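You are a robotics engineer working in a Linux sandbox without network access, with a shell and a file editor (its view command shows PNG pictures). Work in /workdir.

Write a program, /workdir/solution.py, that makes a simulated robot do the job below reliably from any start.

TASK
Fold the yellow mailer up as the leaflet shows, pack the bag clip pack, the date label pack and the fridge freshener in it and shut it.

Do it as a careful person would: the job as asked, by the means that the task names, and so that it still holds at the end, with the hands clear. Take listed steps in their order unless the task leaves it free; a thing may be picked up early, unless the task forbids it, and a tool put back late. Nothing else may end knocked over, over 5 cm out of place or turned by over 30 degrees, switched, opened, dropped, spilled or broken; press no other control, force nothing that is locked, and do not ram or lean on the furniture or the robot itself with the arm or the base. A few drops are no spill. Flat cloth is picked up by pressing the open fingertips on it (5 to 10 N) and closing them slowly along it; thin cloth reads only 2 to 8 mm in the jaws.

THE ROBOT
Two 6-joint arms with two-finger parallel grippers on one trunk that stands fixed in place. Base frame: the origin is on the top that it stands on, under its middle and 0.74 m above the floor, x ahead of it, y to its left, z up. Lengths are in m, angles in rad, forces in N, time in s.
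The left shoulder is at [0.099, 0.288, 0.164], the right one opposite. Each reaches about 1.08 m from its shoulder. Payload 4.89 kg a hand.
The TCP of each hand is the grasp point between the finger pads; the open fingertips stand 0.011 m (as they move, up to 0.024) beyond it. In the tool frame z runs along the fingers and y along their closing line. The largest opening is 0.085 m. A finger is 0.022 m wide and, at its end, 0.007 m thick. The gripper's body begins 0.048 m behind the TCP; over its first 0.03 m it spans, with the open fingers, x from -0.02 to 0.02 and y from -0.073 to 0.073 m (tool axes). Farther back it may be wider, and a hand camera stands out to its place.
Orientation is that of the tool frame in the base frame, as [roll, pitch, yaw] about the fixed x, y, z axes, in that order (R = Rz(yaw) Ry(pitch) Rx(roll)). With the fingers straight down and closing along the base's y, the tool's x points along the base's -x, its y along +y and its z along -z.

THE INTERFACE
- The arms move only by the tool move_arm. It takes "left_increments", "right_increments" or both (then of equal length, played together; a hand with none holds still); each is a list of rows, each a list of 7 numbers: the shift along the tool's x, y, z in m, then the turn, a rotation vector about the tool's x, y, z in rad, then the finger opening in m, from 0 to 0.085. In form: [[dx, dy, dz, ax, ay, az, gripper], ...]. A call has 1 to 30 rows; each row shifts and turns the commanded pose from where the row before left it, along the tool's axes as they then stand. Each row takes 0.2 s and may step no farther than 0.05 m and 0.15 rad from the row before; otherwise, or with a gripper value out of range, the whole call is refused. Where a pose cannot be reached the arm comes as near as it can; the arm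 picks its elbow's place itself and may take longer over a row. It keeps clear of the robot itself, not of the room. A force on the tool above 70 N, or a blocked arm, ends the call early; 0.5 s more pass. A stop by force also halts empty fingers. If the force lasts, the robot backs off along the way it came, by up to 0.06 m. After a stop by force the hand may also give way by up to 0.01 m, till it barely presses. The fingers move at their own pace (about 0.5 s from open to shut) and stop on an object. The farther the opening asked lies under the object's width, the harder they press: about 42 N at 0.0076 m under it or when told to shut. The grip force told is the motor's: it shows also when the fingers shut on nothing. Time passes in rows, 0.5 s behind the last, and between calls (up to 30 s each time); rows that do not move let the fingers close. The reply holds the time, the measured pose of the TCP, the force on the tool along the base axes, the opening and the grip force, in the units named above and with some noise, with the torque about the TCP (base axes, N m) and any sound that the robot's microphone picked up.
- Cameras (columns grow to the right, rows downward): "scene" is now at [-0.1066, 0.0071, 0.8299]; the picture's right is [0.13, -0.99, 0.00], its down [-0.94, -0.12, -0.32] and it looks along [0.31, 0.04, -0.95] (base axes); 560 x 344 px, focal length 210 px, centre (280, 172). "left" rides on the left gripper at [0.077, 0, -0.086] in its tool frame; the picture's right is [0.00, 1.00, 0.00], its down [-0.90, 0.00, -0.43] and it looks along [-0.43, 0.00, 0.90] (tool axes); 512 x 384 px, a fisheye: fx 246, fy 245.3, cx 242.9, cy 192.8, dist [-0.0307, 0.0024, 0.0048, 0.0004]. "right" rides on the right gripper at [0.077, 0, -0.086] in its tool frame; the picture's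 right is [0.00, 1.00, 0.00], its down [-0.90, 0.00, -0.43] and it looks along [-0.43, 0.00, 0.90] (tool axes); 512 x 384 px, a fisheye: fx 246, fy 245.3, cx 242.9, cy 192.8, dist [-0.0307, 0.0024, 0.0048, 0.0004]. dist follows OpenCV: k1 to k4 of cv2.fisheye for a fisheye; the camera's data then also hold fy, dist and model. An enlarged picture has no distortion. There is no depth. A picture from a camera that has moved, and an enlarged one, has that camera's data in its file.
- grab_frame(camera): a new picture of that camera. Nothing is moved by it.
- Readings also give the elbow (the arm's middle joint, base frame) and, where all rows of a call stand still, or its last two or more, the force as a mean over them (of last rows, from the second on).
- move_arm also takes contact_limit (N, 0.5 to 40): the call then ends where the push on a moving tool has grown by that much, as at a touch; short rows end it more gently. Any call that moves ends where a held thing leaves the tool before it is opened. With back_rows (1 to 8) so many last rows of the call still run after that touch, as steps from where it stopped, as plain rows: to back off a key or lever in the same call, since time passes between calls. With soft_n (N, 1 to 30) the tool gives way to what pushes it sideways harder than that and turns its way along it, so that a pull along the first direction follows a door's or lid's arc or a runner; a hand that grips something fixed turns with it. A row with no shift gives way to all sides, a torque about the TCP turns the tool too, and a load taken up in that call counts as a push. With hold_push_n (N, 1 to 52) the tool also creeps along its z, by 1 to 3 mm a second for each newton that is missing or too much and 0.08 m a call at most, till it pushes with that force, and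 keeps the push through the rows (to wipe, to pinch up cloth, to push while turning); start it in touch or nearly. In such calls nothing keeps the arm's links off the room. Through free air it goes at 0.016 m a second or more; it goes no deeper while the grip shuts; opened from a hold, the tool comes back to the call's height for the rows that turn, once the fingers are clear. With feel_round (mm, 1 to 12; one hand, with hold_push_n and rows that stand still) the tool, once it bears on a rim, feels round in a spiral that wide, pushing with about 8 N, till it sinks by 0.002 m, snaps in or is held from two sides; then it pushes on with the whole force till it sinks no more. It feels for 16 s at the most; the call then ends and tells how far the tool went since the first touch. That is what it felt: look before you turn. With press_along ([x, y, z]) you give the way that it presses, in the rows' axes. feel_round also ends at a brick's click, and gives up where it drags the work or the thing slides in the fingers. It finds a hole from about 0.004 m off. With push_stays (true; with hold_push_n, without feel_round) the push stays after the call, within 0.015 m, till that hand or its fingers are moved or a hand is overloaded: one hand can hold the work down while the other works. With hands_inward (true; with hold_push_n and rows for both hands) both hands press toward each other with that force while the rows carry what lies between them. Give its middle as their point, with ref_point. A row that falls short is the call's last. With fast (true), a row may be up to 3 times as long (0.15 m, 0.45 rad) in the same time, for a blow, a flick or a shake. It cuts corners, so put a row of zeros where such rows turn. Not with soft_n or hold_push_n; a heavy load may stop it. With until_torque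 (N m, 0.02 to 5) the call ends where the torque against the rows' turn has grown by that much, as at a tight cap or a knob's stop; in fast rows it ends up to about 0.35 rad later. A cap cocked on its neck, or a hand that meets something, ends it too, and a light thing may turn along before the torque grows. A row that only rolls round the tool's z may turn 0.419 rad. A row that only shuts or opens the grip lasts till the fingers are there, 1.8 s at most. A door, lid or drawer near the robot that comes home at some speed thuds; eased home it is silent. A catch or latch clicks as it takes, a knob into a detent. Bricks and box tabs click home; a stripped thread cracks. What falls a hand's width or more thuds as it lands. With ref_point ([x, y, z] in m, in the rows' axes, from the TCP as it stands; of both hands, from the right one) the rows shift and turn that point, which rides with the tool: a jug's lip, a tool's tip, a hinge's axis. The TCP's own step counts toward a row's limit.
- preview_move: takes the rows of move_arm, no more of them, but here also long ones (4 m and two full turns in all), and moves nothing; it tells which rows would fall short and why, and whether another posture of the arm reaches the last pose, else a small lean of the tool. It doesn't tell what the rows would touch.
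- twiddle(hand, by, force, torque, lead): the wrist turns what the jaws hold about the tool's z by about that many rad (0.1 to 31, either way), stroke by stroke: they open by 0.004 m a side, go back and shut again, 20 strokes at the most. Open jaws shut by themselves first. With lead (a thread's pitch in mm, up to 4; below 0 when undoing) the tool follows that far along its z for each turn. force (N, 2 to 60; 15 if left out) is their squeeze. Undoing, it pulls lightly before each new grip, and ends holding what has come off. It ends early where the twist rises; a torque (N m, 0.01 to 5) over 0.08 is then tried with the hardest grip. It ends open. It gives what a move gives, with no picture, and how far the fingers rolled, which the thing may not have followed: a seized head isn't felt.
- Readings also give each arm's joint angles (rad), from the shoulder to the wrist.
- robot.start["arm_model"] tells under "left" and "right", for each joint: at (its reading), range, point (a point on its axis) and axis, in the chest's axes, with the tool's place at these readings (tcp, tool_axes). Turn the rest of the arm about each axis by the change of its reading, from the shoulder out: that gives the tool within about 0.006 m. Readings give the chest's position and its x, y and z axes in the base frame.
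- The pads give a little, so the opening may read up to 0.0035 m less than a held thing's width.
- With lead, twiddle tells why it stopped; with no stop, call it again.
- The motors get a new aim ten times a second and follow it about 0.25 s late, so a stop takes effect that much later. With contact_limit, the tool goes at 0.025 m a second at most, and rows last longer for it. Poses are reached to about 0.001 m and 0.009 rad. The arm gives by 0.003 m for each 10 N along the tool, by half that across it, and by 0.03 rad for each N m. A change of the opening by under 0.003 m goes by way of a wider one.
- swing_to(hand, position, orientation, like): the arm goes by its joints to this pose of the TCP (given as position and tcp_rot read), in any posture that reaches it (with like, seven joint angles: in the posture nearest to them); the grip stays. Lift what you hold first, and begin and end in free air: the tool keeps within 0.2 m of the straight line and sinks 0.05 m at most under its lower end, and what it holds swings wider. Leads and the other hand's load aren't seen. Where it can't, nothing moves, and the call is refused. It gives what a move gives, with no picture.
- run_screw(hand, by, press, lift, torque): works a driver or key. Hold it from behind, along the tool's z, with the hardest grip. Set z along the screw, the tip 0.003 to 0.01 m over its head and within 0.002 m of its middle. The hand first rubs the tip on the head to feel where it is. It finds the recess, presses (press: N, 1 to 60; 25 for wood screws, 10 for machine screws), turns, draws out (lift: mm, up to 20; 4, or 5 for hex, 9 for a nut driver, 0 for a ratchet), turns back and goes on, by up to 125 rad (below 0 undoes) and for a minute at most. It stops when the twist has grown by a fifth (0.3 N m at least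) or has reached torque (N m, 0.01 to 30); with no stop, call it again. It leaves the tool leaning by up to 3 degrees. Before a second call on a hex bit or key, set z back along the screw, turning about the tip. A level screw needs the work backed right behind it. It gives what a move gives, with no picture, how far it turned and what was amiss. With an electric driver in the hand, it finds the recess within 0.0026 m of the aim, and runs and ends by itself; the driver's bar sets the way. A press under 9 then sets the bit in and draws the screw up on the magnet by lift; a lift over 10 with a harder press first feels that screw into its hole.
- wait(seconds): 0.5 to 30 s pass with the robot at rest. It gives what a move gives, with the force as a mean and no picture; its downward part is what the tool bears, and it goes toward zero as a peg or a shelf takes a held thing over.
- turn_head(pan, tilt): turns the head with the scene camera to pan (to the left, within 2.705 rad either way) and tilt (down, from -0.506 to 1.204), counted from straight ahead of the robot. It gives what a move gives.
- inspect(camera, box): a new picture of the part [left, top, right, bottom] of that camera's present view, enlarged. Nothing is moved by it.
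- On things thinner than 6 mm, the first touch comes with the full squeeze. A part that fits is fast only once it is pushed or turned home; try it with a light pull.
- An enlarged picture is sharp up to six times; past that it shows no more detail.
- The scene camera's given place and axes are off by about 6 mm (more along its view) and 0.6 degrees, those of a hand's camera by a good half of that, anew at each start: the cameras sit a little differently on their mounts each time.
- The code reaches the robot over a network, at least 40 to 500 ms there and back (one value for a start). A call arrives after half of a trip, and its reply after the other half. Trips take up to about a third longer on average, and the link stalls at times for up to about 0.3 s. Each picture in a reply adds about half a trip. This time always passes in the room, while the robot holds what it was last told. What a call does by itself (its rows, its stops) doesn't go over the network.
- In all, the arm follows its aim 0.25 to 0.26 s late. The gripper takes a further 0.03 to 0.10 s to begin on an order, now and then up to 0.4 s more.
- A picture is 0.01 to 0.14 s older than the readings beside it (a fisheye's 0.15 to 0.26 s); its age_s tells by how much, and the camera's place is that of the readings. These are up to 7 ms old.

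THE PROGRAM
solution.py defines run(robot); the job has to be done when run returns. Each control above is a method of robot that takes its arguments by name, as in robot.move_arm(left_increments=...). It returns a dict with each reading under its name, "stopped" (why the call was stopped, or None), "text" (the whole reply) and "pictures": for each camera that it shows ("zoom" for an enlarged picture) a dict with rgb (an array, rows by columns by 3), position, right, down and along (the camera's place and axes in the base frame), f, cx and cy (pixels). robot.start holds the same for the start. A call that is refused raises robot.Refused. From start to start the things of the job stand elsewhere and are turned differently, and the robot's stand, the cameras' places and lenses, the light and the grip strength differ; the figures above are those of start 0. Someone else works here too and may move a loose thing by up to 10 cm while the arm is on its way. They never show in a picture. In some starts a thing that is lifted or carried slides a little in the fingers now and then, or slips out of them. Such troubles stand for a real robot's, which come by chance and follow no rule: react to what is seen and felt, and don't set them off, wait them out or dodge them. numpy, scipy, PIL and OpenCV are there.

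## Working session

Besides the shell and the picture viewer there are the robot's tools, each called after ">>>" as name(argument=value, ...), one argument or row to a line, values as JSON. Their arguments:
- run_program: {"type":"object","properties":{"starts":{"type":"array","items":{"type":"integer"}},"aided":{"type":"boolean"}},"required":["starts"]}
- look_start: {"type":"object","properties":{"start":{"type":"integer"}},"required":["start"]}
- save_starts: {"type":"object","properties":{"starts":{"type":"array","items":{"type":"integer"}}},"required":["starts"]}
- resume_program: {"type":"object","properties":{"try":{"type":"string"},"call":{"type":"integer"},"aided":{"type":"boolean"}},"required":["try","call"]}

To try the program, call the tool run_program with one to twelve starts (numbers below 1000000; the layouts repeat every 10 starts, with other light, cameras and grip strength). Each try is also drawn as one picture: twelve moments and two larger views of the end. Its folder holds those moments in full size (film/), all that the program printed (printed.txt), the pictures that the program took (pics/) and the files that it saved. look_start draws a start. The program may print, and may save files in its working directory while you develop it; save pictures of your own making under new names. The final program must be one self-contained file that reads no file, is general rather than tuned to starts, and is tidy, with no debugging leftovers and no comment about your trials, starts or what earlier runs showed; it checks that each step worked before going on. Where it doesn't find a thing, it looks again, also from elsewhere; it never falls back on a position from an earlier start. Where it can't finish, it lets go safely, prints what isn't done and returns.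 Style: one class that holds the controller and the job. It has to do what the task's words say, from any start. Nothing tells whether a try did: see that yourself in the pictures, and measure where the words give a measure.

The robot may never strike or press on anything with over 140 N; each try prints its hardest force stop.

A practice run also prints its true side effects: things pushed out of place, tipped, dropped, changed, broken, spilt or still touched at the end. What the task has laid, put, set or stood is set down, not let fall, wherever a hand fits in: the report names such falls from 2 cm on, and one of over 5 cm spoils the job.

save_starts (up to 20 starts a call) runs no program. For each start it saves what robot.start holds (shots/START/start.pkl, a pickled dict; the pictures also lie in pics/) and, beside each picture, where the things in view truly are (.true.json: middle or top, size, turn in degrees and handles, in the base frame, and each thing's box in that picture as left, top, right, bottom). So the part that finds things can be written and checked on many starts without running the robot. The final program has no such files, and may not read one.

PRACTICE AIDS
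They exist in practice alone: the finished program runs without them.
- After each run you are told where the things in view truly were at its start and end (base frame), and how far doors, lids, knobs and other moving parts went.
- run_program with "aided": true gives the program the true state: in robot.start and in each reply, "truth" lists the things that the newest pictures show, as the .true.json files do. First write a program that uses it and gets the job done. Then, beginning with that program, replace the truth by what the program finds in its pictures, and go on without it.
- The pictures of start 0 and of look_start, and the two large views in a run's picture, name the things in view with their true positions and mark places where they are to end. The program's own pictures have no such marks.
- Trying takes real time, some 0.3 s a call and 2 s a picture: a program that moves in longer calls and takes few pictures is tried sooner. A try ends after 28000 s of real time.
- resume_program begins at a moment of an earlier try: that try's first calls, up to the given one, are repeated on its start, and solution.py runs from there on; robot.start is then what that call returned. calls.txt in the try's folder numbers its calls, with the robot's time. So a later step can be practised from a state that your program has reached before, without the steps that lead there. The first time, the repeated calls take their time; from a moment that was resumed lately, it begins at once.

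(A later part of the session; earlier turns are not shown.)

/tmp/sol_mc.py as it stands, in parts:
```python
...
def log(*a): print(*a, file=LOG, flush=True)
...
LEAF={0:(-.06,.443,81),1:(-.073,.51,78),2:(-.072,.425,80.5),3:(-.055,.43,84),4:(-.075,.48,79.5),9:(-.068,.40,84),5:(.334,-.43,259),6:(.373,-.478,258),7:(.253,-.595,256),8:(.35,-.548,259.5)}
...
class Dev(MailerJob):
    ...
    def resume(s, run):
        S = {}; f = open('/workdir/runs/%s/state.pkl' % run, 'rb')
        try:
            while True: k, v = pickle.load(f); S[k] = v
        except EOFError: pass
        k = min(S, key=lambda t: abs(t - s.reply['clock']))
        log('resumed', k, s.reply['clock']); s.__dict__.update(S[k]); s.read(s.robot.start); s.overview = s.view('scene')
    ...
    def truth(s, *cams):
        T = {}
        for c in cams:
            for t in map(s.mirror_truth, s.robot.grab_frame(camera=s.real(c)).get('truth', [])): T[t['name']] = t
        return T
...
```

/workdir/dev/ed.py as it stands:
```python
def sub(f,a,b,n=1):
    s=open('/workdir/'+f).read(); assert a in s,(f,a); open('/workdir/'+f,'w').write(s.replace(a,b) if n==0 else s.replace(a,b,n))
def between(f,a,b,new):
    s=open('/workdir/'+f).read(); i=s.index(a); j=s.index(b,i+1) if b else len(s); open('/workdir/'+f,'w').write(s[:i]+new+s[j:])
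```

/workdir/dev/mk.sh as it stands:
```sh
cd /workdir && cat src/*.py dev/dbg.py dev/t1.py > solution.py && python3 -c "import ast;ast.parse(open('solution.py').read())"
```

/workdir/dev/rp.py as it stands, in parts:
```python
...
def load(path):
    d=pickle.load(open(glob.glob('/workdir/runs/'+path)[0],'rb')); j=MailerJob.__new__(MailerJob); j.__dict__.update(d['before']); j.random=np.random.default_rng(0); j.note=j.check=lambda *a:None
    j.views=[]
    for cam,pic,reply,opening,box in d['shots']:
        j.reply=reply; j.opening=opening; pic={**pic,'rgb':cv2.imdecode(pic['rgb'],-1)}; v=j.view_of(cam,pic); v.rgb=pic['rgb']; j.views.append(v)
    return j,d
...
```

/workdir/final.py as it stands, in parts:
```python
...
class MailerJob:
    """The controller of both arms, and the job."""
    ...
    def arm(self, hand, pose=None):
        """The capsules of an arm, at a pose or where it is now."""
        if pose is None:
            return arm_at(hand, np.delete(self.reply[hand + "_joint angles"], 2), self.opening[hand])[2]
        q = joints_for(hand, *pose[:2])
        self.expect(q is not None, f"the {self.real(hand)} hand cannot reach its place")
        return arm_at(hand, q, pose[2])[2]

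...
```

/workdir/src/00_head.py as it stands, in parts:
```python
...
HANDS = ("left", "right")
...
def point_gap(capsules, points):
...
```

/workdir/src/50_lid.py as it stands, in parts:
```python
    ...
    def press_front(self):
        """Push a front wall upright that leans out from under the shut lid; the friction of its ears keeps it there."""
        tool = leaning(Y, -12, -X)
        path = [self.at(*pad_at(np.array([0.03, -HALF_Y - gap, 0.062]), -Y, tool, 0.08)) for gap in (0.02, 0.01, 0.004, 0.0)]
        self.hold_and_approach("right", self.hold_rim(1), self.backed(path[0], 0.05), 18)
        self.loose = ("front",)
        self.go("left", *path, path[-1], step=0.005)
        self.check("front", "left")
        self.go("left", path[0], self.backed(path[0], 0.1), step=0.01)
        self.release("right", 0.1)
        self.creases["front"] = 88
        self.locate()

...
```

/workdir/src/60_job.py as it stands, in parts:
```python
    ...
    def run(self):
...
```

View /workdir/runs/093_start8797/film.png

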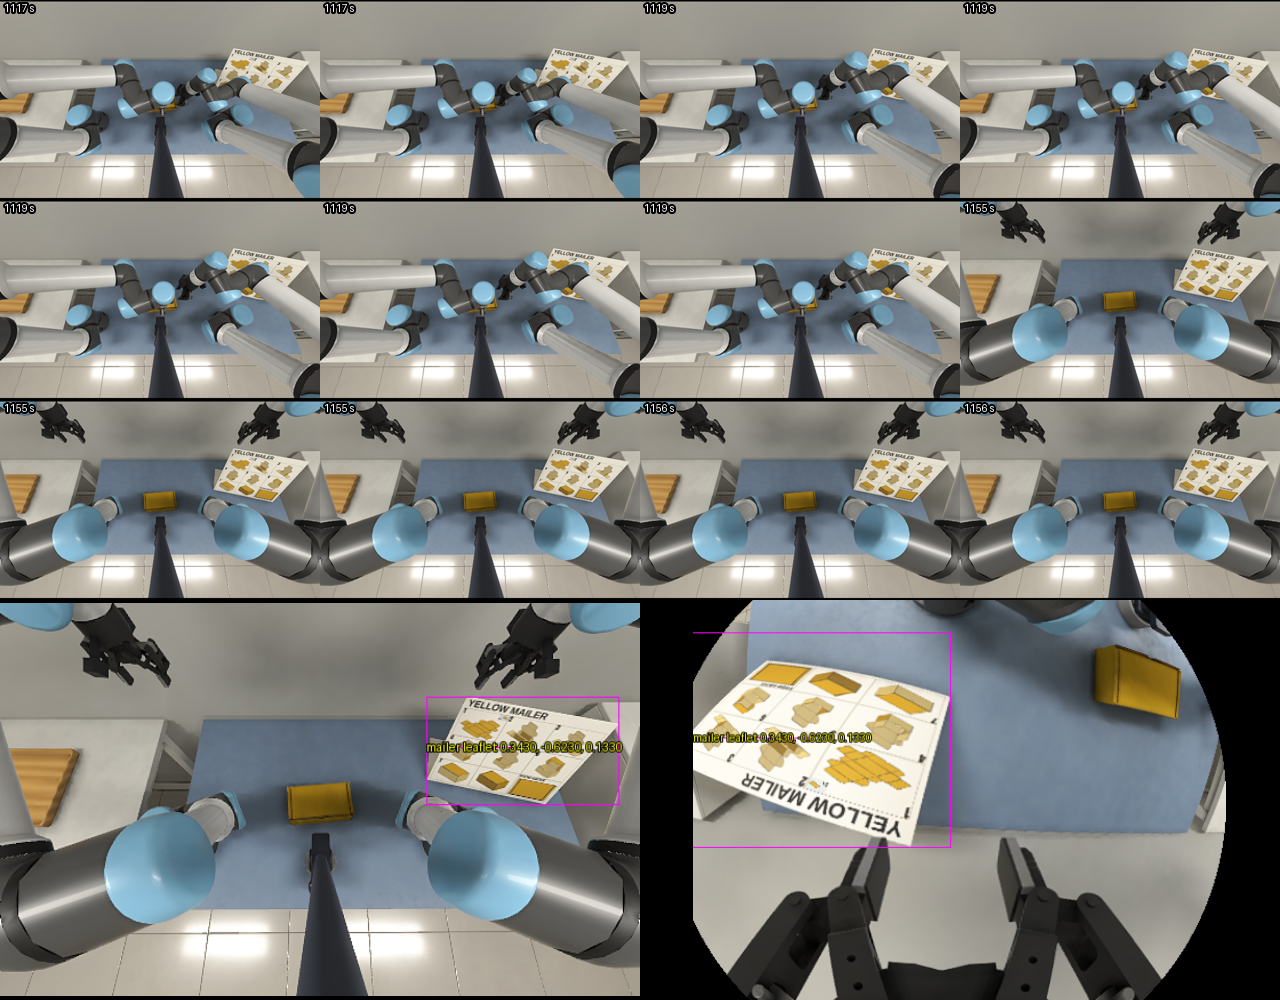

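```bash
cd /workdir && cat > dev/e1.py <<'EOF'
from ed import *
sub('src/50_lid.py', 'for gap in (0.02, 0.01, 0.004, 0.0)]', 'for gap in (0.02, 0.008, 0.0, -0.004)]')
EOF
(cd dev && python3 e1.py) && sh dev/mk.sh && echo ok
```

```text
ok
```

>>> resume_program(
  try="091_start8797",
  call=589,
  aided=true,
)

```text
start 8797: the program ran to its end; ended at 1159 s after 30 calls; force stops 0; side effects: none; picture: runs/094_start8797/film.png
truly, at the start (base frame, m): yellow mailer middle [0.038, -0.175, 0.002], turned -93.0 degrees; bag clip pack middle [0.198, 0.066, 0.009], turned -108.0 degrees; yellow mailer inside top [0.042, -0.175, 0.003], turned -93.0 degrees; date label pack middle [0.177, 0.257, 0.008], turned 135.0 degrees; fridge freshener middle [-0.013, -0.657, 0.009], turned -106.0 degrees; mailer leaflet middle [0.343, -0.623, 0.133], turned -104.0 degrees; yellow mailer tuck flap middle [0.309, -0.191, 0.002], turned to -0.0 degrees (shut 90.0, open 0.0); yellow mailer left lid wing middle [0.228, -0.067, 0.002], turned to 0.0 degrees (shut 90.0, open 0.0); yellow mailer lid middle [0.222, -0.186, 0.002], turned to -0.0 degrees (shut 90.0, open 0.0); yellow mailer right lid wing middle [0.214, -0.305, 0.002], turned to 0.0 degrees (shut 90.0, open 0.0); yellow mailer left back ear middle [0.137, -0.055, 0.002], turned to 0.0 degrees (shut 90.0, open 0.0)
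truly, at the end (base frame, m): mailer leaflet middle [0.343, -0.623, 0.133], turned -104.0 degrees
truly, parts that move: yellow mailer tuck flap turns from 90 (shut) to 0 (open) degrees: -0 at the start, -0 to 89.6 on the way, 89.5 at the end; yellow mailer left lid wing turns from 90 (shut) to 0 (open) degrees: 0 at the start, 0 to 89.4 on the way, 89.4 at the end; yellow mailer lid turns from 90 (shut) to 0 (open) degrees: -0 at the start, -0 to 90.1 on the way, 90.1 at the end; yellow mailer right lid wing turns from 90 (shut) to 0 (open) degrees: 0 at the start, 0 to 90.2 on the way, 90.2 at the end; yellow mailer left back ear turns from 90 (shut) to 0 (open) degrees: 0 at the start, 0 to 0 on the way, 0 at the end; yellow mailer right wall top turns from 90 (shut) to 0 (open) degrees: 83.6 at the start, 83.4 to 83.6 on the way, 83.4 at the end; yellow mailer front wall turns from 90 (shut) to 0 (open) degrees: 83.4 at the start, 83.4 to 89.3 on the way, 89.3 at the end; yellow mailer right inner wall turns from 90 (shut) to 0 (open) degrees: 95.8 at the start, 95.8 to 96 on the way, 96 at the end
```

```bash
cd /workdir && cut -c1-260 runs/094_start8797/log.txt; cat src/20_packs.py; sed -n '/def travel/,$p' src/10_motion.py
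```

```text
  TRUTH begin M[0. 0. 2.]/-85.0/t0 Rtop=84 lid=90 flap=89 front=83 Rinn=96 Rout=90 Rfe=90 Ltop=85 Lfe=90 Lwin=89 Linn=95 back=91 Lout=90 Rwin=90
[  0.191   0.002 -85.   ]
  LOOK 1 locate clock 1118.3 pics 3 cpu 0 share 0.79 err [-2.5  0.7  0.2] Rtop-5 lid-5 Rwin-3 Rinn+5 Rfe-4 Ltop-6 Lfe-4 Linn+6
  TRUTH locate M[1. 2. 2.]/-85.0/t0 Rtop=84 lid=90 flap=89 front=83 Rwin=90 Rinn=96 Rout=90 Rfe=90 Ltop=85 Lfe=90 Lwin=89 Linn=95 back=91 Lout=90
front seen 82.42971124576454
1123.6 travel r [108 -14 103] e [ 1.5 -0.5  0.4] F [-1  0  0] w50.4  
1125.5 travel l [ 31 -46 110] e [ 0.6 -0.4  1.3] F [0 0 0] w79.9  
  LOOK 2 confirm clock 1125.5 pics 3 cpu 0 share 0.75 err [-2.5  0.7  0.2] Rtop-5 Rwin-3 lid-5 Rfe-4 Rinn+5 Ltop-6 Lfe-4 Linn+6
1129.6 press r [105 -11  71] e [-1.6  2.7  4.1] F [ 0  0 12] w49.9/2N  
1131.1 bear_down r [105 -11  71] e [-1.8  2.8  5.4] F [ 0 -2 15] w51.4/3N  
1132.6 bear_down r [105 -11  71] e [-1.9  2.8  6.4] F [ 0 -2 19] w51.4/4N  
1137.0 press_front l [ 29 -14  59] e [-1.4 -2.5 -0.9] F [-1 -7  1] w80.9/4N H[ 1 -1 19] 
  TRUTH front Rtop=84 lid=90 Rwin=90 Rout=90 Rinn=96 Rfe=90 flap=90 front=89 back=91 Lwin=89 Ltop=85 Linn=95 Lfe=90 Lout=90
1141.0 press_front l [ 28 -57 159] e [-2.  -1.1  1.6] F [1 0 0] w80.0 H[ 0 -1 18] 
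1142.5 release r [104 -11  73] e [-0.4 -0.1  0.3] F [ 0 -1  1] w60.1  
1143.9 release r [106 -13 173] e [ 1.7 -1.6 -0.4] F [ 0 -1  0] w55.9  
  LOOK 3 locate clock 1143.9 pics 3 cpu 1 share 0.77 front~0.3
  TRUTH locate Rtop=83 lid=90 flap=90 front=89 Rwin=90 Rinn=96 Rout=90 Rfe=90 Ltop=84 back=91 Lwin=89 Lfe=90 Linn=95 Lout=90
front seen 89.00252811133035
1147.4 draw_back l [ 28 -65 197] e [-0.9  1.4 -0.7] F [0 0 0] w80.0  
   (going on)
1152.6 travel r [417 136 380] e [ 0.9 -0.7 -0.1] F [0 0 0] w55.9  
1152.6 travel r [417 136 380] e [ 0.9 -0.7 -0.1] F [0 0 0] w55.9  
1157.3 travel l [-379  202  379] e [ 2.7 -1.2 -0.9] F [0 1 0] w80.0  
  TRUTH end

    # ---- Taking up and setting down a pack ----

    @staticmethod
    def grasp_pose(name, place, style, base=0.0):
        """The hand round a pack that lies at this place and height. style: camera's end, lean along and across."""
        end, along, across = style
        tool = turn(UP, place[2]) @ turn(X, across) @ leaning(X, along, end * X)
        width = PACKS[name][1]
        low = 0.003 + PAD[0] * abs(np.sin(np.radians(along))) + width / 2 * abs(np.sin(np.radians(across)))
        return np.array([place[0], place[1], base + low]) + tips_short(width) * tool[:, 2], tool, width + 0.022

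    @staticmethod
    def backed(pose, distance):
        return pose[0] - distance * pose[1][:, 2], pose[1], pose[2]

    def rest_poses(self, hand):
        """Where a hand can wait; the first is the usual one."""
        side = 1 if hand == "left" else -1
        spots = ((0.36, 0.40, 0.38), (0.20, 0.78, 0.45), (-0.05, 0.80, 0.45), (0.35, 0.05, 0.42), (0.10, 0.10, 0.42))
        return [(np.array([x, side * y, z]), axes(-UP, unit((0.06 - x, side * (0.42 - y), 0))), self.opening[hand])
                for x, y, z in spots]

    def room_at(self, hand, poses):
        """The room on these poses with the other hand waiting at the best place, and that place."""
        best = (-1.0, None)
        for wait in self.rest_poses(OTHER[hand]):
            room = self.room_for(hand, poses, self.arm(OTHER[hand], wait))
            if room > best[0]:
                best = (room, wait)
            if room > 0.012:
                break
        return best

    def grasp_room(self, hand, name, place, style):
        pose = self.grasp_pose(name, place, style)
        others = [pack_points(*pack) for pack in self.packs.items() if pack[0] != name]
        room, wait = self.room_at(hand, [pose, self.backed(pose, 0.06)])
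        if others and room > -1:
            room = min(room, point_gap(self.arm(hand, pose), np.concatenate(others)))
        return room, wait

    def holds(self, hand, name):
        return abs(self.reply[hand + "_gripper_width"] + 0.001 - PACKS[name][1]) < 0.005

    def take(self, hand, name, style):
        """Pick a pack up from the table. Returns whether the hand has it."""
        place = self.packs[name]
        self.make_way(hand, self.grasp_room(hand, name, place, style)[1])
        self.travel(hand, self.backed(self.grasp_pose(name, place, style), 0.06))
        if not self.look_at_pack(hand, name) or np.abs((self.packs[name] - place) / (0.02, 0.02, 20)).max() > 1:
            return False
        pose = self.grasp_pose(name, self.packs[name], style)
        self.go(hand, self.backed(pose, 0.035), self.backed(pose, 0.024), step=0.02)
        if self.move({hand: [pose]}, contact_limit=8) and self.measured(hand)[0][2] > pose[0][2] + 0.005:
            self.go(hand, self.backed(pose, 0.06))
            return False
        self.go(hand, self.shifted(hand, 0, PACKS[name][1] - 0.008))
        if self.holds(hand, name):
            self.carried = hand
            self.move({hand: [self.shifted(hand, 0.045 * UP)]}, step=0.015)
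        if self.holds(hand, name):
            self.taken = (name, self.packs.pop(name), pose)
            return True
        self.carried = None
        self.go(hand, self.shifted(hand, 0, pose[2]))
        self.go(hand, self.backed(pose, 0.06))
        return False

    def set_down(self, hand, name, pose, spread=0.022, rise=0.05):
        """Lower the pack in the hand till it lies at this pose, let go and draw back."""
        tip, tool, squeeze = pose[0], pose[1], self.opening[hand]
        self.move({hand: [(tip + 0.022 * UP, tool, squeeze)] * 2}, step=0.012)
        if self.holds(hand, name):
            self.move({hand: [(tip - 0.008 * UP, tool, squeeze)]}, step=0.003, contact_limit=4)
        done = self.holds(hand, name) and abs(self.measured(hand)[0][2] - tip[2]) < 0.0075
        self.carried = None
        self.go(hand, self.shifted(hand, 0, PACKS[name][1] + spread))
        self.move({hand: [self.shifted(hand, rise * UP)]}, step=0.02)
        return done

    def put_back(self, hand):
        name, place, pose = self.taken
        if self.carry(hand, name, pose[0] + 0.045 * UP, pose[1]) and self.set_down(hand, name, pose):
            self.packs[name] = place

    def detour(self, hand, spot):
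        """How awkward a spot is for a hand: across the middle, or where it found no way before."""
        across = spot[1] if hand == "right" else -spot[1]
        return max(0, 3.5 * across + 0.2) + 0.4 * sum(own == hand and np.linalg.norm((tip - spot)[:2]) < 0.1 for own, tip in self.dead_ends)

    def grasps(self, name, place, leans=(0,), least=0.008):
        """Each (hand, style) that can take a pack at this place, the roomiest and most upright first."""
        if nearest(pack_points(name, place), BASES) < 0.145:
            return []
        found = []
        for hand in [hand for hand in HANDS if self.detour(hand, place) < 1]:
            for style in [(end, along, 0) for end in (1, -1) for along in leans]:
                room = self.grasp_room(hand, name, place, style)[0]
                if room > least:
                    worth = min(room, 0.025) - 0.0003 * abs(style[1]) - 0.03 * self.detour(hand, place)
                    found.append((worth, hand, style))
        return [grasp[1:] for grasp in sorted(found, reverse=True)]

    def free_spots(self, name, gap=0.10):
        """Spots on the table that are this far from the other packs and clear of the leaflet and the robot, the nearest first."""
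        near, far, right, left = self.table
        others = [pack_points(*pack) for pack in self.packs.items() if pack[0] != name]
        spots = grid(np.linspace(near + 0.06, far - 0.06, 24), np.linspace(right + 0.055, left - 0.055, 50), [0])
        for things, least in ((np.concatenate(others + [self.room]), gap), (BASES, 0.19), (grid(np.arange(-0.4, 0.01, 0.02), [0], [0]), 0.125)):
            spots = spots[cKDTree(things[:, :2]).query(spots[:, :2])[0] > least]
        return sorted(spots, key=lambda spot: np.linalg.norm(spot[:2] - self.packs[name][:2]))

    def parking(self, name, keep_free):
        """A hand, a grasp and a place for putting a pack aside, a tight one if there is no roomy one; or None."""
        grasps = self.grasps(name, self.packs[name], (0, 15, -15, 30, -30))
        for gap, least in ((0.10, 0.015), (0.07, 0.010)):
            spots = [spot for spot in self.free_spots(name, gap) if nearest(spot[None], keep_free) > 0.8 * gap]
            for hand, style in grasps:
                waiting = self.arm(OTHER[hand], self.grasp_room(hand, name, self.packs[name], style)[1])
                for spot in sorted(spots, key=lambda spot: np.linalg.norm((spot - self.packs[name])[:2]) + 0.3 * self.detour(hand, spot)):
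                    for goal in [spot + (0, 0, angle) for angle in range(0, 360, 45)]:
                        if (all(self.room_for(hand, [self.grasp_pose(name, goal, way, height)], waiting) > least
                                for way in (style, (style[0], 0, 0)) for height in (0, 0.05))
                                and nearest(pack_points(name, goal), keep_free) > 0.025 and self.grasp_room(hand, name, goal, style)[0] > least):
                            return hand, style, goal
        return None

    def drag_way(self, hand, name, goal, tool, shift):
        """The room for dragging a pack with the hand turned this way, the other hand's place meanwhile, and the poses."""
        place, top = self.packs[name], PACKS[name][2] + np.abs(tool[2, :2]) @ PAD
        stops = ((place, 0.04), (place, 0), ((place + goal) / 2, 0), (goal, 0), (goal, 0.04))
        poses = [(shift + (at[0], at[1], top + rise), tool, 0.0) for at, rise in stops]
        return *self.room_at(hand, poses), poses

    def drag_plan(self, name, goals):
        """How to drag a pack to one of these goals: by its middle if there is room, else by its side away from the robot."""
        place, own = self.packs[name], min(HANDS, key=lambda hand: self.detour(hand, self.packs[name]))
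        away = unit(min(((place - post) * (1, 1, 0) for post in (*BASES, MAST[0][0])), key=np.linalg.norm))
        for hand, off, least in ((own, 0, 0.012), (own, 0.015, 0.012), (own, 0.016, 0.002), (OTHER[own], 0.016, 0.002)):
            turns = [[leaning(heading(toward), lean, heading(toward + camera)) for toward in range(0, 360, 45) for camera in (90, -90, 180)]
                     for lean in (8, 22, 40, 58)]
            turns = [[tool for tool in tools if self.drag_way(hand, name, place, tool, off * away)[0] > least] for tools in turns]
            for goal in goals if any(turns) else ():
                if not self.grasps(name, goal, least=0.015):
                    continue
                for tools in filter(None, turns):
                    room, wait, poses = max((self.drag_way(hand, name, goal, tool, off * away) for tool in tools), key=lambda way: way[0])
                    if room > least:
                        return hand, goal, wait, poses
        raise Failed(f"no hand can get at the {name}")

    def drag_pack(self, name, keep_free):
        """With a fingertip on it, slide a pack that no hand gets round to a spot where one does."""
        place, points = self.packs[name], pack_points(name, self.packs[name])
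        lying = np.concatenate([pack_points(*pack) for pack in self.packs.items() if pack[0] != name] + [self.mailer_points(), self.room])

        def cost(goal):
            way = np.concatenate([points + (goal - place) * share for share in np.linspace(0.15, 1, 10)])
            blocked = nearest(way, lying) < 0.009 or nearest(way, BASES) < min(0.1, nearest(points, BASES)) or nearest(way, MAST[0][:1]) < 0.06
            return np.linalg.norm(goal - place) + blocked + 0.15 * (nearest(way[-len(points):], keep_free) < 0.03)

        goals = [spot + (0, 0, place[2]) for spot in self.free_spots(name)[:120] if np.linalg.norm((spot - place)[:2]) > 0.03]
        hand, goal, wait, poses = self.drag_plan(name, sorted(goals, key=cost))
        self.make_way(hand, wait)
        self.travel(hand, poses[0])
        if self.look_at_pack(hand, name) and np.linalg.norm((self.packs[name] - place)[:2]) < 0.02:
            self.press(hand, (poses[1][0] + (self.packs[name] - place) * (1, 1, 0), *poses[1][1:]), 9)
            self.move({hand: [self.shifted(hand, (goal - self.packs[name]) * (1, 1, 0))] * 2}, step=0.012)
            self.release(hand, 0.05)
            self.packs[name] = goal
            if self.look_at_pack(hand, name):
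                return
        self.find_packs()

    def put_aside(self, keep_free):
        """Move the packs that lie where the blank has to go."""
        for _ in range(10):
            if len(self.packs) + len(self.packed) < len(PACKS):
                self.find_packs()
            in_the_way = [name for name, place in self.packs.items() if nearest(pack_points(name, place), keep_free) < 0.015]
            if not in_the_way:
                return
            plans = [(name, self.parking(name, keep_free)) for name in in_the_way]
            name, plan = min(plans, key=lambda each: each[1] is None)
            if plan is None:
                self.drag_pack(name, keep_free)
                continue
            hand, style, goal = plan
            if self.take(hand, name, style):
                pose = self.grasp_pose(name, goal, style)
                if self.carry(hand, name, pose[0] + 0.045 * UP, pose[1]) and self.set_down(hand, name, pose):
                    self.packs[name] = goal
                    continue
            self.find_packs()
        raise Failed("the packs could not be put out of the blank's way")

    def carry(self, hand, name, tip, tool):
        """Take the pack in the hand to a pose. Returns whether the hand still has it."""
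        try:
            self.travel(hand, (tip, tool, self.opening[hand]))
        except Failed:
            if self.holds(hand, name):
                raise
        if not self.holds(hand, name):
            self.carried = None
        return bool(self.carried)

    # ---- Sliding the flat blank ----

    def blank_route(self):
        """A way for the blank to the place for its first folds that keeps clear of the leaflet."""
        ways = []
        for laps in (-360, 0, 360):
            goal = FOR_WALLS + (0, 0, laps)
            for middle in (None, (0.21, 0.06), (0.21, -0.02), (0.21, 0.12)):
                between = [] if middle is None else [np.array([*middle, self.place[2]]), np.array([*middle, goal[2]])]
                route = route_between(self.place, *between, goal)
                swept = np.concatenate([placed(FLAT_POINTS, place) for place in route[1::2]])
                low = self.room[self.room[:, 2] < 0.03]
                cost = len(route) + 3000 * max(0, 0.03 - nearest(low, swept) if len(low) else 0)
                cost += 15 * sum(nearest(pack_points(*pack), swept) < 0.015 for pack in self.packs.items())
                ways.append((cost, route))
        return min(ways, key=lambda way: way[0])[1]

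    def stroke(self, route):
        """The poses of both hands, far apart on the blank, that take it as far as possible along its route."""
        near, far = self.table[:2]
        spots = [np.array([side * x, y, 0]) for side in (1, -1) for x, y in
                 ((0.218, 0), (0.14, 0), (0.124, -0.088), (0.124, 0.088), (0.122, 0.19), (0.06, -0.093), (0.05, 0.272),
                  (0.06, 0.093), (0.06, 0))]
        marks = [*range(0, len(route) - 1, 3), len(route) - 1]
        reaches = {hand: [] for hand in HANDS}
        for hand in HANDS:
            away = self.arm(OTHER[hand], self.rest_poses(OTHER[hand])[2])
            for spot, tool in [(spot, leaning(heading(side), lean, -X)) for spot in spots for lean, side in ((25, 15), (22, 50), (22, -20))]:
                path, arms = [(placed(spot, place) + np.abs(tool[2, :2]) @ PAD * UP, tool, 0.0) for place in route], []
                for pose in [path[index] for index in marks]:
                    if not near + 0.02 < pose[0][0] < far - 0.02 or self.room_for(hand, [pose], away) < 0.008:
                        break
                    arms.append(self.arm(hand, pose))
                reaches[hand].append((path, arms))
        best = (0, None)
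        for (left, left_arms), (right, right_arms) in [(a, b) for a in reaches["left"] for b in reaches["right"]]:
            apart, count = min(0.34, np.linalg.norm(left[0][0] - right[0][0])), 0
            if apart < 0.19 or left[0][0][1] < right[0][0][1] - 0.05:
                continue
            for index, one, two in zip(marks, left_arms, right_arms):
                if (capsule_gaps(one, two) - OTHER_MARGIN).min() < 0.015:
                    break
                count = index + 1
            worth = (count + 3) * apart ** 2 - 0.01 * (left[0][0][2] + right[0][0][2]) / PAD[0]
            if count > 1 and worth > best[0]:
                best = (worth, {"left": left[:count], "right": right[:count]})
        if best[1] is None:
            raise Failed("the hands find no hold on the blank to slide it")
        return best[1]

    def slide_blank(self):
        """With a fingertip of each hand pressed on it, slide and turn the blank to the place for its first folds."""
        for _ in range(24):
            off = self.place - FOR_WALLS
            if np.hypot(*off[:2]) < 0.008 and abs((off[2] + 180) % 360 - 180) < 3:
                return
            route = self.blank_route()
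            self.put_aside(np.concatenate([WORK_AREA] + [placed(FLAT_POINTS, place) for place in (*route[::2], FOR_WALLS)]))
            paths = self.stroke(route[:12])

            def level(pose, height):
                return pose[0] + height * UP, pose[1], 0.0

            self.approach({hand: level(paths[hand][0], 0.035) for hand in HANDS})
            self.confirm()
            self.go_both({hand: [level(paths[hand][0], z) for z in (0.015, 0.006, 0.002, -0.001, -0.003)] for hand in HANDS})
            depth = {hand: -0.003 - np.clip((16 - self.force(hand)[2]) / STIFFNESS, -0.002, 0.004) for hand in HANDS}
            self.move({hand: [level(pose, depth[hand]) for pose in paths[hand][:1] + paths[hand] + paths[hand][-1:]] for hand in HANDS})
            behind = sum(np.linalg.norm([pose[0] - self.measured(hand)[0] for pose in paths[hand]], axis=1) for hand in HANDS)
            self.place = route[np.argmin(behind)].copy()
            self.go_both({hand: [self.shifted(hand, 0.01 * UP), self.shifted(hand, 0.06 * UP)] for hand in HANDS})
            self.locate()
        raise Failed("the blank could not be slid to where both hands reach it")
    def travel(self, hand, pose):
        """Go to a pose through free air, and ease into it."""
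        way = self.plan(hand, pose)
        dense = np.concatenate([np.linspace(a, b, int(np.abs(b - a).max() / 0.02) + 1, endpoint=False)
                                for a, b in zip(way, way[1:])] + [way[-1:]])
        places = [arm_at(hand, q)[:2] for q in dense]
        cost = np.cumsum([0] + [max(np.linalg.norm(b[0] - a[0]) / 0.036,
                                    Rotation.from_matrix(a[1].T @ b[1]).magnitude() / 0.115)
                                for a, b in zip(places, places[1:])])
        marks = [*np.arange(0.5, cost[-1] - 0.9, 1.0), max(0, cost[-1] - 0.6), max(0, cost[-1] - 0.15)]
        poses = [(*places[i], pose[2]) for i in np.searchsorted(cost, marks)]
        self.go(hand, *poses, pose, pose)

    def make_way(self, hand, wait=None):
        """Send the other hand to where it waits."""
        wait = wait or self.rest_poses(OTHER[hand])[0]
        if np.linalg.norm(wait[0] - self.aim[OTHER[hand]][0]) > 0.02:
            if capsule_gaps(self.arm(OTHER[hand], wait), self.arm(hand)).min() < 0.03:
                self.travel(hand, self.rest_poses(hand)[0])
            self.travel(OTHER[hand], wait)

    def approach(self, poses):
        """Bring both hands to their poses, the one first whose place is free."""
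        def gap(hand):
            return capsule_gaps(self.arm(hand, poses[hand]), self.arm(OTHER[hand])).min()

        first = max(HANDS, key=gap)
        if gap(first) < 0.03:
            self.make_way(first)
        for hand in (first, OTHER[first]):
            self.travel(hand, poses[hand])
```

```bash
cd /workdir && sed -n 1,70p runs/089_start86/log.txt | cut -c1-200; awk '$2<175' runs/089_start86/calls.txt | tr '\n' ';' | cut -c1-3000
```

```text
#### MARK 0 survey () clock 0.0
2.5 survey l [549 192 400] e [ 0.1 -0.1  0.1] F [ 0  0 -1] w85.2  
2.5 survey r [ 535 -350  401] e [ 0.  -1.1  0.8] F [0 0 0] w85.1  
  leaflet None
  WALLS [-0.08  0.64 -0.83  0.53] [-0.3   0.65] 0.5894 [ 0.4875 -0.4957  0.1301]
11.3 travel l [-523 -107  401] e [-0.1  0.1  1. ] F [ 0  1 -1] w70.3  
14.2 travel r [296 265 399] e [-0.6 -0.2 -1. ] F [0 0 0] w69.9  
  leaflet None
  WALLS [-0.08  0.64 -0.84  0.53] [-0.3   0.65] 0.5894 [ 0.4875 -0.4962  0.1301]
  spot 10 [('dat', array([ 0.161,  0.226, 51.6  ]), np.float64(4.7)), ('fri', array([  0.241,  -0.334, 100.2  ]), np.float64(5.9)), ('bag', array([ 0.011,  0.181, 76.95 ]), np.float64(8.6))]
  LOOK 1 locate clock 14.2 pics 3 cpu 1 share 0.94
  SEEN [   0.169    -0.061  -115.0394]
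#### MARK 1 lay_out () clock 14.2
PARK date label pack ('left', (-1, -30, 0), array([ 0.4235,  0.3979, 90.    ]))
PARK fridge freshener None
32.1 travel r [226 317 381] e [-0.4  0.   1. ] F [0 0 0] w69.9  
36.2 travel l [-231 -136   56] e [-1.5 -0.7 -2.4] F [0 0 1] w72.6  
  LOOK 2 look_at_pack clock 36.2 pics 1 cpu 0 dat ?
37.8 take l [-249 -148   26] e [-0.9  0.1 -0.7] F [ 0  1 -1] w72.6  
39.4 take l [-259 -146    6] e [ 0.7 -0.3  0. ] F [1 1 0] w72.6  
41.1 take l [-259 -146    7] e [ 0.7 -0.2  0.6] F [1 1 4] w49.2/21N  
42.6 take l [-260 -145   51] e [-0.3  1.1 -0.1] F [0 0 0] w49.2/21N  
46.3 travel l [-525   36   52] e [0.2 0.2 0.8] F [0 0 0] w49.2/20N  
47.5 set_down l [-525   36   28] e [-0.   0.2  0.5] F [ 0 -1  0] w49.2/21N  
50.1 set_down l [-524   36    7] e [0.8 0.3 8.7] F [0 1 1] w49.2/20N  10 (left hand): the force on the tool changed by as much as was asked; the commanded pose now lies on the row's line, as far along
51.1 set_down l [-525   36    7] e [-0.8 -0.3 -0.1] F [-1  0  1] w72.3  
52.4 set_down l [-524   36   56] e [ 0.9  0.4 -0.6] F [ 0  1 -1] w72.3  
PARK fridge freshener None
61.0 travel l [-499  -22  381] e [-0.9  0.1  1.1] F [1 0 0] w72.3  
65.3 travel r [217 180  60] e [-0.1 -1.4  0.2] F [ 0 -1  0] w0.0  
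  LOOK 3 look_at_pack clock 65.3 pics 1 cpu 0 fri ?
67.5 press r [212 173  18] e [0.1 1.2 0.7] F [1 0 1] w0.0  
68.3 bear_down r [212 173  18] e [-0.   0.   2.4] F [ 1 -2 11] w0.0  
70.9 drag_pack r [128 226  18] e [1.4 0.2 2.4] F [ 5 -2 15] w0.0  
71.8 release r [129 226  19] e [ 0.9  0.1 -1. ] F [ 0 -1  0] w0.0  
72.8 release r [129 225  70] e [-0.  -1.6  0.8] F [0 0 0] w0.0  
  LOOK 4 look_at_pack clock 72.8 pics 1 cpu 0 fri ?
PARK drag fridge freshener [  0.241   -0.3344 100.2   ] [  0.3167  -0.2737 100.62  ]
PARK fridge freshener ('right', (1, 0, 0), array([  0.5539,  -0.1679, 135.    ]))
76.6 travel r [129 225  60] e [-0.9  1.4 -1.2] F [0 1 0] w67.4  
  LOOK 5 look_at_pack clock 76.6 pics 1 cpu 0 fri ?
78.3 take r [128 224  26] e [-0.9 -1.2  0.8] F [ 0  1 -1] w67.4  
79.9 take r [130 226   1] e [ 0.2  0.8 -0.1] F [0 0 0] w67.4  
81.7 take r [130 226   1] e [0.1 0.1 0.4] F [ 0 -1  1] w45.3/21N  
83.1 take r [130 226  45] e [-0.   0.1 -1.6] F [ 0  0 -1] w45.3/21N  
87.3 travel r [-66 395  47] e [0.3 1.2 0.9] F [0 0 0] w45.3/21N  
88.6 set_down r [-66 392  21] e [ 0.3 -2.  -1.6] F [-1  0 -1] w45.3/22N  
91.1 set_down r [-67 395   1] e [-1.   0.8  7.8] F [0 0 1] w45.3/22N  10 (right hand): the force on the tool change
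92.2 set_down r [-67 395   1] e [0. 0. 0.] F [0 0 0] w67.3  
93.4 set_down r [-67 394  51] e [ 0.3 -0.4  0.1] F [0 1 0] w67.3  
STROKE [   0.169    -0.061  -115.0394] 12 12 [(array([-218.,    0.,    5.]), np.float64(-0.4)), (array([140.,   0.,   5.]), np.float64(-0.2))]
98.3 travel r [139   0  42] e [-0.5  0.4  2. ] F [1 0 0] w0.0  
102.2 travel l [-217    1   39] e [ 0.8  1.1 -0.4] F [0 0 0] w0.1  
  LOOK 6 confirm clock 102.2 pics 3 cpu 2 share 0.87
  note RETRY the mailer has been moved ['lay_out', 'slide_blank', 'confirm', 'record', 'confirm', 'expect']
107.2 draw_back l [-221   33  123] e [-0.6 -1.7 -0.2] F [0 0 0] w0.1  
109.0 draw_back r [107   9 122] e [-0.3 -0.5 -1.2] F [1 0 0] w0.0  
  LOOK 7 locate clock 109.0 pics 3 cpu 2 share 0.91
  SEEN [   0.1935   -0.048  -100.4377]
STROKE [   0.1935   -0.048  -100.4377] 12 12 [(array([-124.,   88.,    5.]), np.float64(-0.2)), (array([218.,  -0.,   5.]), np.float64(-0.2))]
115.1 travel r [218   1  40] e [ 0.2  0.6 -0.2] F [0 0 1] w0.0  
117.2 travel l [-124   88   40] e [-0.5  0.5 -0. ] F [ 1 -1  0] w0.1  
  LOOK 8 confirm clock 117.2 pics 3 cpu 0 share 0.91
119.7 slide_blank l [-124   89    5] e [-0.4  0.9  3.4] F [ 0 -2  8] w0.1  
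119.7 slide_blank r [218  -1   5] e [ 0.2 -0.6  3.4] F [ 2 -3 10] w0.0  
123.1 slide_blank l [-261   52    3] e [0.4 1.4 3.8] F [1 1 9] w0.1  
123.1 slide_blank r [90  3  5] e [1.1 0.1 4.9] F [ 9  2 19] w0.0  
124.3 slide_blank l [-123   87   60] e [ 0.6 -0.9  0.1] F [0 0 1] w0.1  
124.3 slide_blank r [218  -2  60] e [ 0.2 -1.9 -0. ] F [1 0 0] w0.0  
  LOOK 9 locate clock 124.3 pics 3 cpu 0 share 0.90
1 1.1 s turn_head;2 2.5 s move_arm;3 2.6 s grab_frame;4 2.9 s inspect;5 3.2 s inspect;6 3.5 s inspect;7 3.7 s grab_frame;8 4.0 s grab_frame;9 11.3 s move_arm;10 14.2 s move_arm;11 14.3 s grab_frame;12 14.8 s inspect;13 15.1 s inspect;14 15.4 s inspect;15 15.6 s grab_frame;16 15.9 s grab_frame;17 24.8 s inspect;18 25.1 s grab_frame;19 25.4 s grab_frame;20 32.1 s move_arm;21 36.2 s move_arm;22 36.3 s grab_frame;23 37.8 s move_arm;24 39.4 s move_arm;25 41.1 s move_arm;26 42.6 s move_arm;27 46.3 s move_arm;28 47.5 s move_arm;29 50.1 s move_arm;30 51.1 s move_arm;31 52.4 s move_arm;32 61.0 s move_arm;33 65.3 s move_arm;34 65.5 s grab_frame;35 67.5 s move_arm;36 68.3 s move_arm;37 70.9 s move_arm;38 71.8 s move_arm;39 72.8 s move_arm;40 72.9 s grab_frame;41 76.6 s move_arm;42 76.8 s grab_frame;43 78.3 s move_arm;44 79.9 s move_arm;45 81.7 s move_arm;46 83.1 s move_arm;47 87.3 s move_arm;48 88.6 s move_arm;49 91.1 s move_arm;50 92.2 s move_arm;51 93.4 s move_arm;52 98.3 s move_arm;53 102.2 s move_arm;54 102.3 s inspect;55 102.6 s grab_frame;56 102.9 s grab_frame;57 107.2 s move_arm;58 109.0 s move_arm;59 109.1 s inspect;60 109.4 s grab_frame;61 109.7 s grab_frame;62 115.1 s move_arm;63 117.2 s move_arm;64 117.3 s inspect;65 117.5 s grab_frame;66 117.8 s grab_frame;67 119.7 s move_arm;68 123.1 s move_arm;69 124.3 s move_arm;70 124.5 s inspect;71 124.7 s grab_frame;72 125.0 s grab_frame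;73 127.8 s move_arm;74 129.2 s move_arm;75 129.3 s inspect;76 129.6 s grab_frame;77 129.8 s grab_frame;78 131.7 s move_arm;79 134.6 s move_arm;80 135.8 s move_arm;81 135.9 s inspect;82 136.2 s grab_frame;83 136.4 s grab_frame;84 142.3 s move_arm;85 144.4 s move_arm;86 144.5 s inspect;87 144.8 s grab_frame;88 145.1 s grab_frame;89 147.0 s move_arm;90 148.6 s move_arm;91 149.8 s move_arm;92 149.9 s inspect;93 150.2 s grab_frame;94 150.5 s grab_frame;95 155.9 s move_arm;96 162.6 s move_arm;97 162.7 s grab_frame;98 169.6 s move_arm;99 170.6 s move_arm;100 170.7 s grab_frame;101 174.9 s move_arm;
```

```bash
cd /workdir && cat > dev/t1.py <<'EOF'


GUARD, CHECKS, UNTIL = False, False, 1
def main(j):
    j.resume('089_start86')
    plain = j.send
    def send(rows, options):
        plain(rows, options)
        t = j.truth('scene').get('mailer leaflet')
        log('   LEAF', t and (t['centre'], t['yaw'], t.get('tilt')), 'gap', [round(1000 * point_gap(j.arm(h), j.room)) for h in HANDS])
    j.send = send
    j.run()
EOF
sh dev/mk.sh && grep -n "def leaflet_face" -A12 src/*.py | head -40; grep -n "def point_gap" -A12 src/00_head.py; grep -n "def arm_at" -A32 src/00_head.py; python3 - <<'EOF'
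import json,glob
for f in sorted(glob.glob('/workdir/shots/6/pics/*scene*.true.json'))[:1]:
    d=json.load(open(f))
    for t in (d if isinstance(d,list) else d.get('things',d)):
        if 'leaflet' in str(t): print(t)
EOF
```

```text
src/07_sight.py:131:def leaflet_face(across, up):
src/07_sight.py-132-    """Points on the leaflet, which leans back on its prop."""
src/07_sight.py-133-    lean = np.radians(LEAFLET_LEAN)
src/07_sight.py-134-    return grid(across, up) @ [(1, 0, 0), (0, np.sin(lean), np.cos(lean))]
src/07_sight.py-135-
src/07_sight.py-136-
src/07_sight.py-137-def leaflet_template():
src/07_sight.py-138-    columns, rows = np.array([-0.135, 0, 0.135]), np.array([0.05, 0.14, 0.23])
src/07_sight.py-139-    drawings = leaflet_face(np.r_[columns - 0.012, columns + 0.012], np.r_[rows - 0.008, rows + 0.008])
src/07_sight.py-140-    paper = np.concatenate([leaflet_face([-0.203, -0.068, 0.068, 0.203], rows + 0.04), leaflet_face(np.linspace(-0.2, 0.2, 7), [0.006, 0.29])])
src/07_sight.py-141-    return template((drawings, {YELLOW: 1.6, WHITE: -0.1, GREY: 0.1, TABLE: -1}), (paper, {WHITE: 0.4, GREY: 0.2, YELLOW: -1, TABLE: -1}),
src/07_sight.py-142-                    (grid(np.linspace(-0.2, 0.2, 7), [-0.012], [0]), {TABLE: 0.3, WHITE: -0.3}))
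src/07_sight.py-143-
215:def point_gap(capsules, points):
216-    if not len(points):
217-        return 1.0
218-    start, end, radius = capsules
219-    way = end - start
220-    length = (way * way).sum(1)
221-    along = points @ way.T - (start * way).sum(1)
222-    share = np.clip(along / length, 0, 1)
223-    square = (points ** 2).sum(1)[:, None] - 2 * points @ start.T + (start ** 2).sum(1) - share * (2 * along - share * length)
224-    return (np.sqrt(np.maximum(square.min(0), 0)) - radius).min()
225-
226-
227-def panel_frames(place, creases):
169:def arm_at(hand, q, opening=0.0, loaded=False):
170-    """The pose of the tips at these joint angles, and the arm as capsules (ends, ends, radii)."""
171-    out = np.array([np.cos(q[0]), np.sin(q[0]), 0])
172-    n = cross(UP, out)
173-    upper, fore, link = (np.sin(a) * out + np.cos(a) * UP for a in (q[1], q[1] + q[2], q[1] + q[2] - q[3] + np.pi / 2))
174-    elbow = SHOULDER + UPPER * upper
175-    joint = elbow + FORE * fore
176-    wrist = joint + WRIST_1 * n + WRIST_2 * link
177-    z = np.sin(q[4]) * cross(n, link) + np.cos(q[4]) * n
178-    x = -np.cos(q[5]) * link - np.sin(q[5]) * cross(z, link)
179-    y, tcp, half = cross(z, x), wrist + FLANGE * z, opening / 2
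180-    knuckle = (0.05 + 0.3 * half) * y
181-    ends = np.array([
182-        (SHOULDER - 0.164 * UP, SHOULDER + 0.02 * UP), (SHOULDER + 0.038 * n, SHOULDER + 0.158 * n),
183-        (SHOULDER + 0.138 * n, SHOULDER + 0.138 * n + 0.4 * upper), (elbow + 0.027 * n, elbow + 0.147 * n),
184-        (elbow + 0.007 * n, joint + 0.007 * n), (joint - 0.006 * n, joint + 0.134 * n),
185-        (wrist - 0.12 * link, wrist), (wrist - 0.02 * z, wrist + 0.07 * z), (wrist + 0.07 * z, tcp - 0.09 * z),
186-        (tcp - 0.07 * z - knuckle, tcp - 0.07 * z + knuckle),
187-        (tcp + 0.012 * z + (half + 0.002) * y, tcp - 0.035 * z + (half + 0.018) * y),
188-        (tcp + 0.012 * z - (half + 0.002) * y, tcp - 0.035 * z - (half + 0.018) * y),
189-        (tcp - 0.10 * z + 0.04 * x, tcp - 0.10 * z + 0.08 * x)])
190-    if loaded:
191-        ends[10:12] = [(edge - 0.045 * x, edge + 0.045 * x) for edge in ends[10:12, 0]]
192-    mirror = MIRROR if hand == "left" else 1
193-    ends, z, x = ends * mirror, z * mirror, x * mirror
194-    return tcp * mirror + TIP * z, np.column_stack([x, cross(z, x), z]), (ends[:, 0], ends[:, 1], LINK_RADII)
195-
196-
197-def joint_distance(a, b):
198-    return np.linalg.norm((a - b) * (0.6, 0.6, 0.5, 0.3, 0.25, 0.1))
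199-
200-
201-def way_length(way):
{'name': 'mailer leaflet', 'centre': [0.469, -0.49, 0.133], 'size': [0.42, 0.193, 0.265], 'yaw': -102.0, 'tilt': 0, 'foot_top_z': [0.0, 0.265], 'box': [348, 58, 494, 148]}
```

>>> resume_program(
  try="089_start86",
  call=32,
  aided=true,
)

```text
start 86: the program ran to its end; ended at 61 s after 1 calls; force stops 0; side effects: none; picture: runs/095_start86/film.png
truly, at the start (base frame, m): yellow mailer middle [0.17, -0.064, 0.002], turned -115.0 degrees; bag clip pack middle [0.002, 0.188, 0.009], turned -103.0 degrees; yellow mailer inside top [0.173, -0.065, 0.003], turned -115.0 degrees; date label pack middle [0.151, 0.232, 0.008], turned -128.0 degrees; fridge freshener middle [0.231, -0.327, 0.009], turned -81.0 degrees; mailer leaflet middle [0.469, -0.49, 0.133], turned -102.0 degrees; yellow mailer tuck flap middle [0.416, -0.178, 0.002], turned to -0.0 degrees (shut 90.0, open 0.0); yellow mailer left lid wing middle [0.387, -0.033, 0.002], turned to 0.0 degrees (shut 90.0, open 0.0); yellow mailer left inner wall middle [0.262, 0.135, 0.002], turned to 0.0 degrees (shut 90.0, open 0.0); yellow mailer right lid wing middle [0.286, -0.249, 0.002], turned to 0.0 degrees (shut 90.0, open 0.0); yellow mailer left back ear middle [0.305, 0.011, 0.002], turned to 0.0 degrees (shut 90.0, open 0.0); yellow mailer lid middle [0.337, -0.141, 0.002], turned to -0.0 degrees (shut 90.0, open 0.0); yellow mailer left wall top middle [0.246, 0.1, 0.002], turned to 0.0 degrees (shut 90.0, open 0.0)
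truly, at the end (base frame, m): yellow mailer middle [0.17, -0.064, 0.002], turned -115.0 degrees; bag clip pack middle [0.002, 0.188, 0.009], turned -103.0 degrees; yellow mailer inside top [0.173, -0.065, 0.003], turned -115.0 degrees; date label pack middle [0.423, 0.4, 0.008], turned -90.0 degrees; fridge freshener middle [0.231, -0.327, 0.009], turned -81.0 degrees; mailer leaflet middle [0.469, -0.49, 0.133], turned -102.0 degrees; yellow mailer right lid wing middle [0.286, -0.249, 0.002], turned to 0.0 degrees (shut 90.0, open 0.0)
truly, parts that move: yellow mailer tuck flap turns from 90 (shut) to 0 (open) degrees: -0 at the start, -0 to -0 on the way, -0 at the end; yellow mailer left lid wing turns from 90 (shut) to 0 (open) degrees: 0 at the start, 0 to 0 on the way, 0 at the end; yellow mailer left inner wall turns from 90 (shut) to 0 (open) degrees: 0 at the start, 0 to 0 on the way, 0 at the end; yellow mailer right lid wing turns from 90 (shut) to 0 (open) degrees: 0 at the start, 0 to 0 on the way, 0 at the end; yellow mailer left back ear turns from 90 (shut) to 0 (open) degrees: 0 at the start, 0 to 0 on the way, 0 at the end; yellow mailer lid turns from 90 (shut) to 0 (open) degrees: -0 at the start, -0 to -0 on the way, -0 at the end; yellow mailer left wall top turns from 90 (shut) to 0 (open) degrees: 0 at the start, 0 to 0 on the way, 0 at the end; yellow mailer left front ear turns from 90 (shut) to 0 (open) degrees: -0 at the start, -0 to -0 on the way, -0 at the end
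FAIL AttributeError("Can't get local object 'main.<locals>.send'")
```

```bash
cd /workdir && cut -c1-170 runs/095_start86/log.txt | head -150
```

```text
resumed 61.0 61.0
FAIL AttributeError("Can't get local object 'main.<locals>.send'") [('main', 2369), ('run', 2179), ('persist', 2341), ('mark', 2231), ('save', 2229)]
```

```bash
cd /workdir && cat > dev/t1.py <<'EOF'


GUARD, CHECKS, UNTIL = False, False, 1
def leaf_send(j, rows, options):
    MailerJob.send(j, rows, options)
    t = j.truth('scene').get('mailer leaflet')
    log('   LEAF', t and (t['centre'], t['yaw'], t.get('tilt')), 'gap', [round(1000 * point_gap(j.arm(h), j.room)) for h in HANDS])
Dev.send = leaf_send
def main(j):
    j.resume('089_start86')
    j.run()
EOF
sh dev/mk.sh
```

```text
(no output)
```

>>> resume_program(
  try="089_start86",
  call=32,
  aided=true,
)

```text
start 86: the program ran to its end; ended at 217 s after 131 calls; force stops 0; side effects: none; picture: runs/096_start86/film.png
truly, at the start (base frame, m): yellow mailer middle [0.17, -0.064, 0.002], turned -115.0 degrees; bag clip pack middle [0.002, 0.188, 0.009], turned -103.0 degrees; yellow mailer inside top [0.173, -0.065, 0.003], turned -115.0 degrees; date label pack middle [0.151, 0.232, 0.008], turned -128.0 degrees; fridge freshener middle [0.231, -0.327, 0.009], turned -81.0 degrees; mailer leaflet middle [0.469, -0.49, 0.133], turned -102.0 degrees; yellow mailer tuck flap middle [0.416, -0.178, 0.002], turned to -0.0 degrees (shut 90.0, open 0.0); yellow mailer left lid wing middle [0.387, -0.033, 0.002], turned to 0.0 degrees (shut 90.0, open 0.0); yellow mailer left inner wall middle [0.262, 0.135, 0.002], turned to 0.0 degrees (shut 90.0, open 0.0); yellow mailer right lid wing middle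 [0.286, -0.249, 0.002], turned to 0.0 degrees (shut 90.0, open 0.0); yellow mailer left back ear middle [0.305, 0.011, 0.002], turned to 0.0 degrees (shut 90.0, open 0.0); yellow mailer lid middle [0.337, -0.141, 0.002], turned to -0.0 degrees (shut 90.0, open 0.0); yellow mailer left wall top middle [0.246, 0.1, 0.002], turned to 0.0 degrees (shut 90.0, open 0.0)
truly, at the end (base frame, m): yellow mailer middle [0.195, 0.145, 0.002], turned -90.0 degrees; bag clip pack middle [0.002, 0.188, 0.009], turned -103.0 degrees; yellow mailer inside top [0.199, 0.145, 0.003], turned -90.0 degrees; date label pack middle [0.423, 0.4, 0.008], turned -90.0 degrees; fridge freshener middle [0.554, -0.167, 0.009], turned -44.0 degrees; mailer leaflet middle [0.471, -0.489, 0.133], turned -102.0 degrees; yellow mailer left lid wing middle [0.379, 0.264, 0.002], turned to 0.2 degrees (shut 90.0, open 0.0); yellow mailer left back ear middle [0.287, 0.27, 0.002], turned to 0.5 degrees (shut 90.0, open 0.0); yellow mailer left inner wall middle [0.195, 0.364, 0.002], turned to 0.0 degrees (shut 90.0, open 0.0); yellow mailer left wall top middle [0.195, 0.325, 0.002], turned to -0.0 degrees (shut 90.0, open 0.0); yellow mailer left outer wall middle [0.195, 0.285, 0.002], turned to 0.0 degrees (shut 90.0, open 0.0)
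truly, parts that move: yellow mailer tuck flap turns from 90 (shut) to 0 (open) degrees: -0 at the start, -0 to -0 on the way, 0 at the end; yellow mailer left lid wing turns from 90 (shut) to 0 (open) degrees: 0 at the start, 0 to 0.2 on the way, 0.2 at the end; yellow mailer left inner wall turns from 90 (shut) to 0 (open) degrees: 0 at the start, 0 to 0 on the way, 0 at the end; yellow mailer right lid wing turns from 90 (shut) to 0 (open) degrees: 0 at the start, 0 to 0.1 on the way, 0.1 at the end; yellow mailer left back ear turns from 90 (shut) to 0 (open) degrees: 0 at the start, -0.5 to 0.5 on the way, 0.5 at the end; yellow mailer lid turns from 90 (shut) to 0 (open) degrees: -0 at the start, -0 to 0.1 on the way, -0 at the end; yellow mailer left wall top turns from 90 (shut) to 0 (open) degrees: 0 at the start, 0 to 0 on the way, -0 at the end; yellow mailer right back ear turns from 90 (shut) to 0 (open) degrees: 0 at the start, 0 to 0.1 on the way, 0.1 at the end
```

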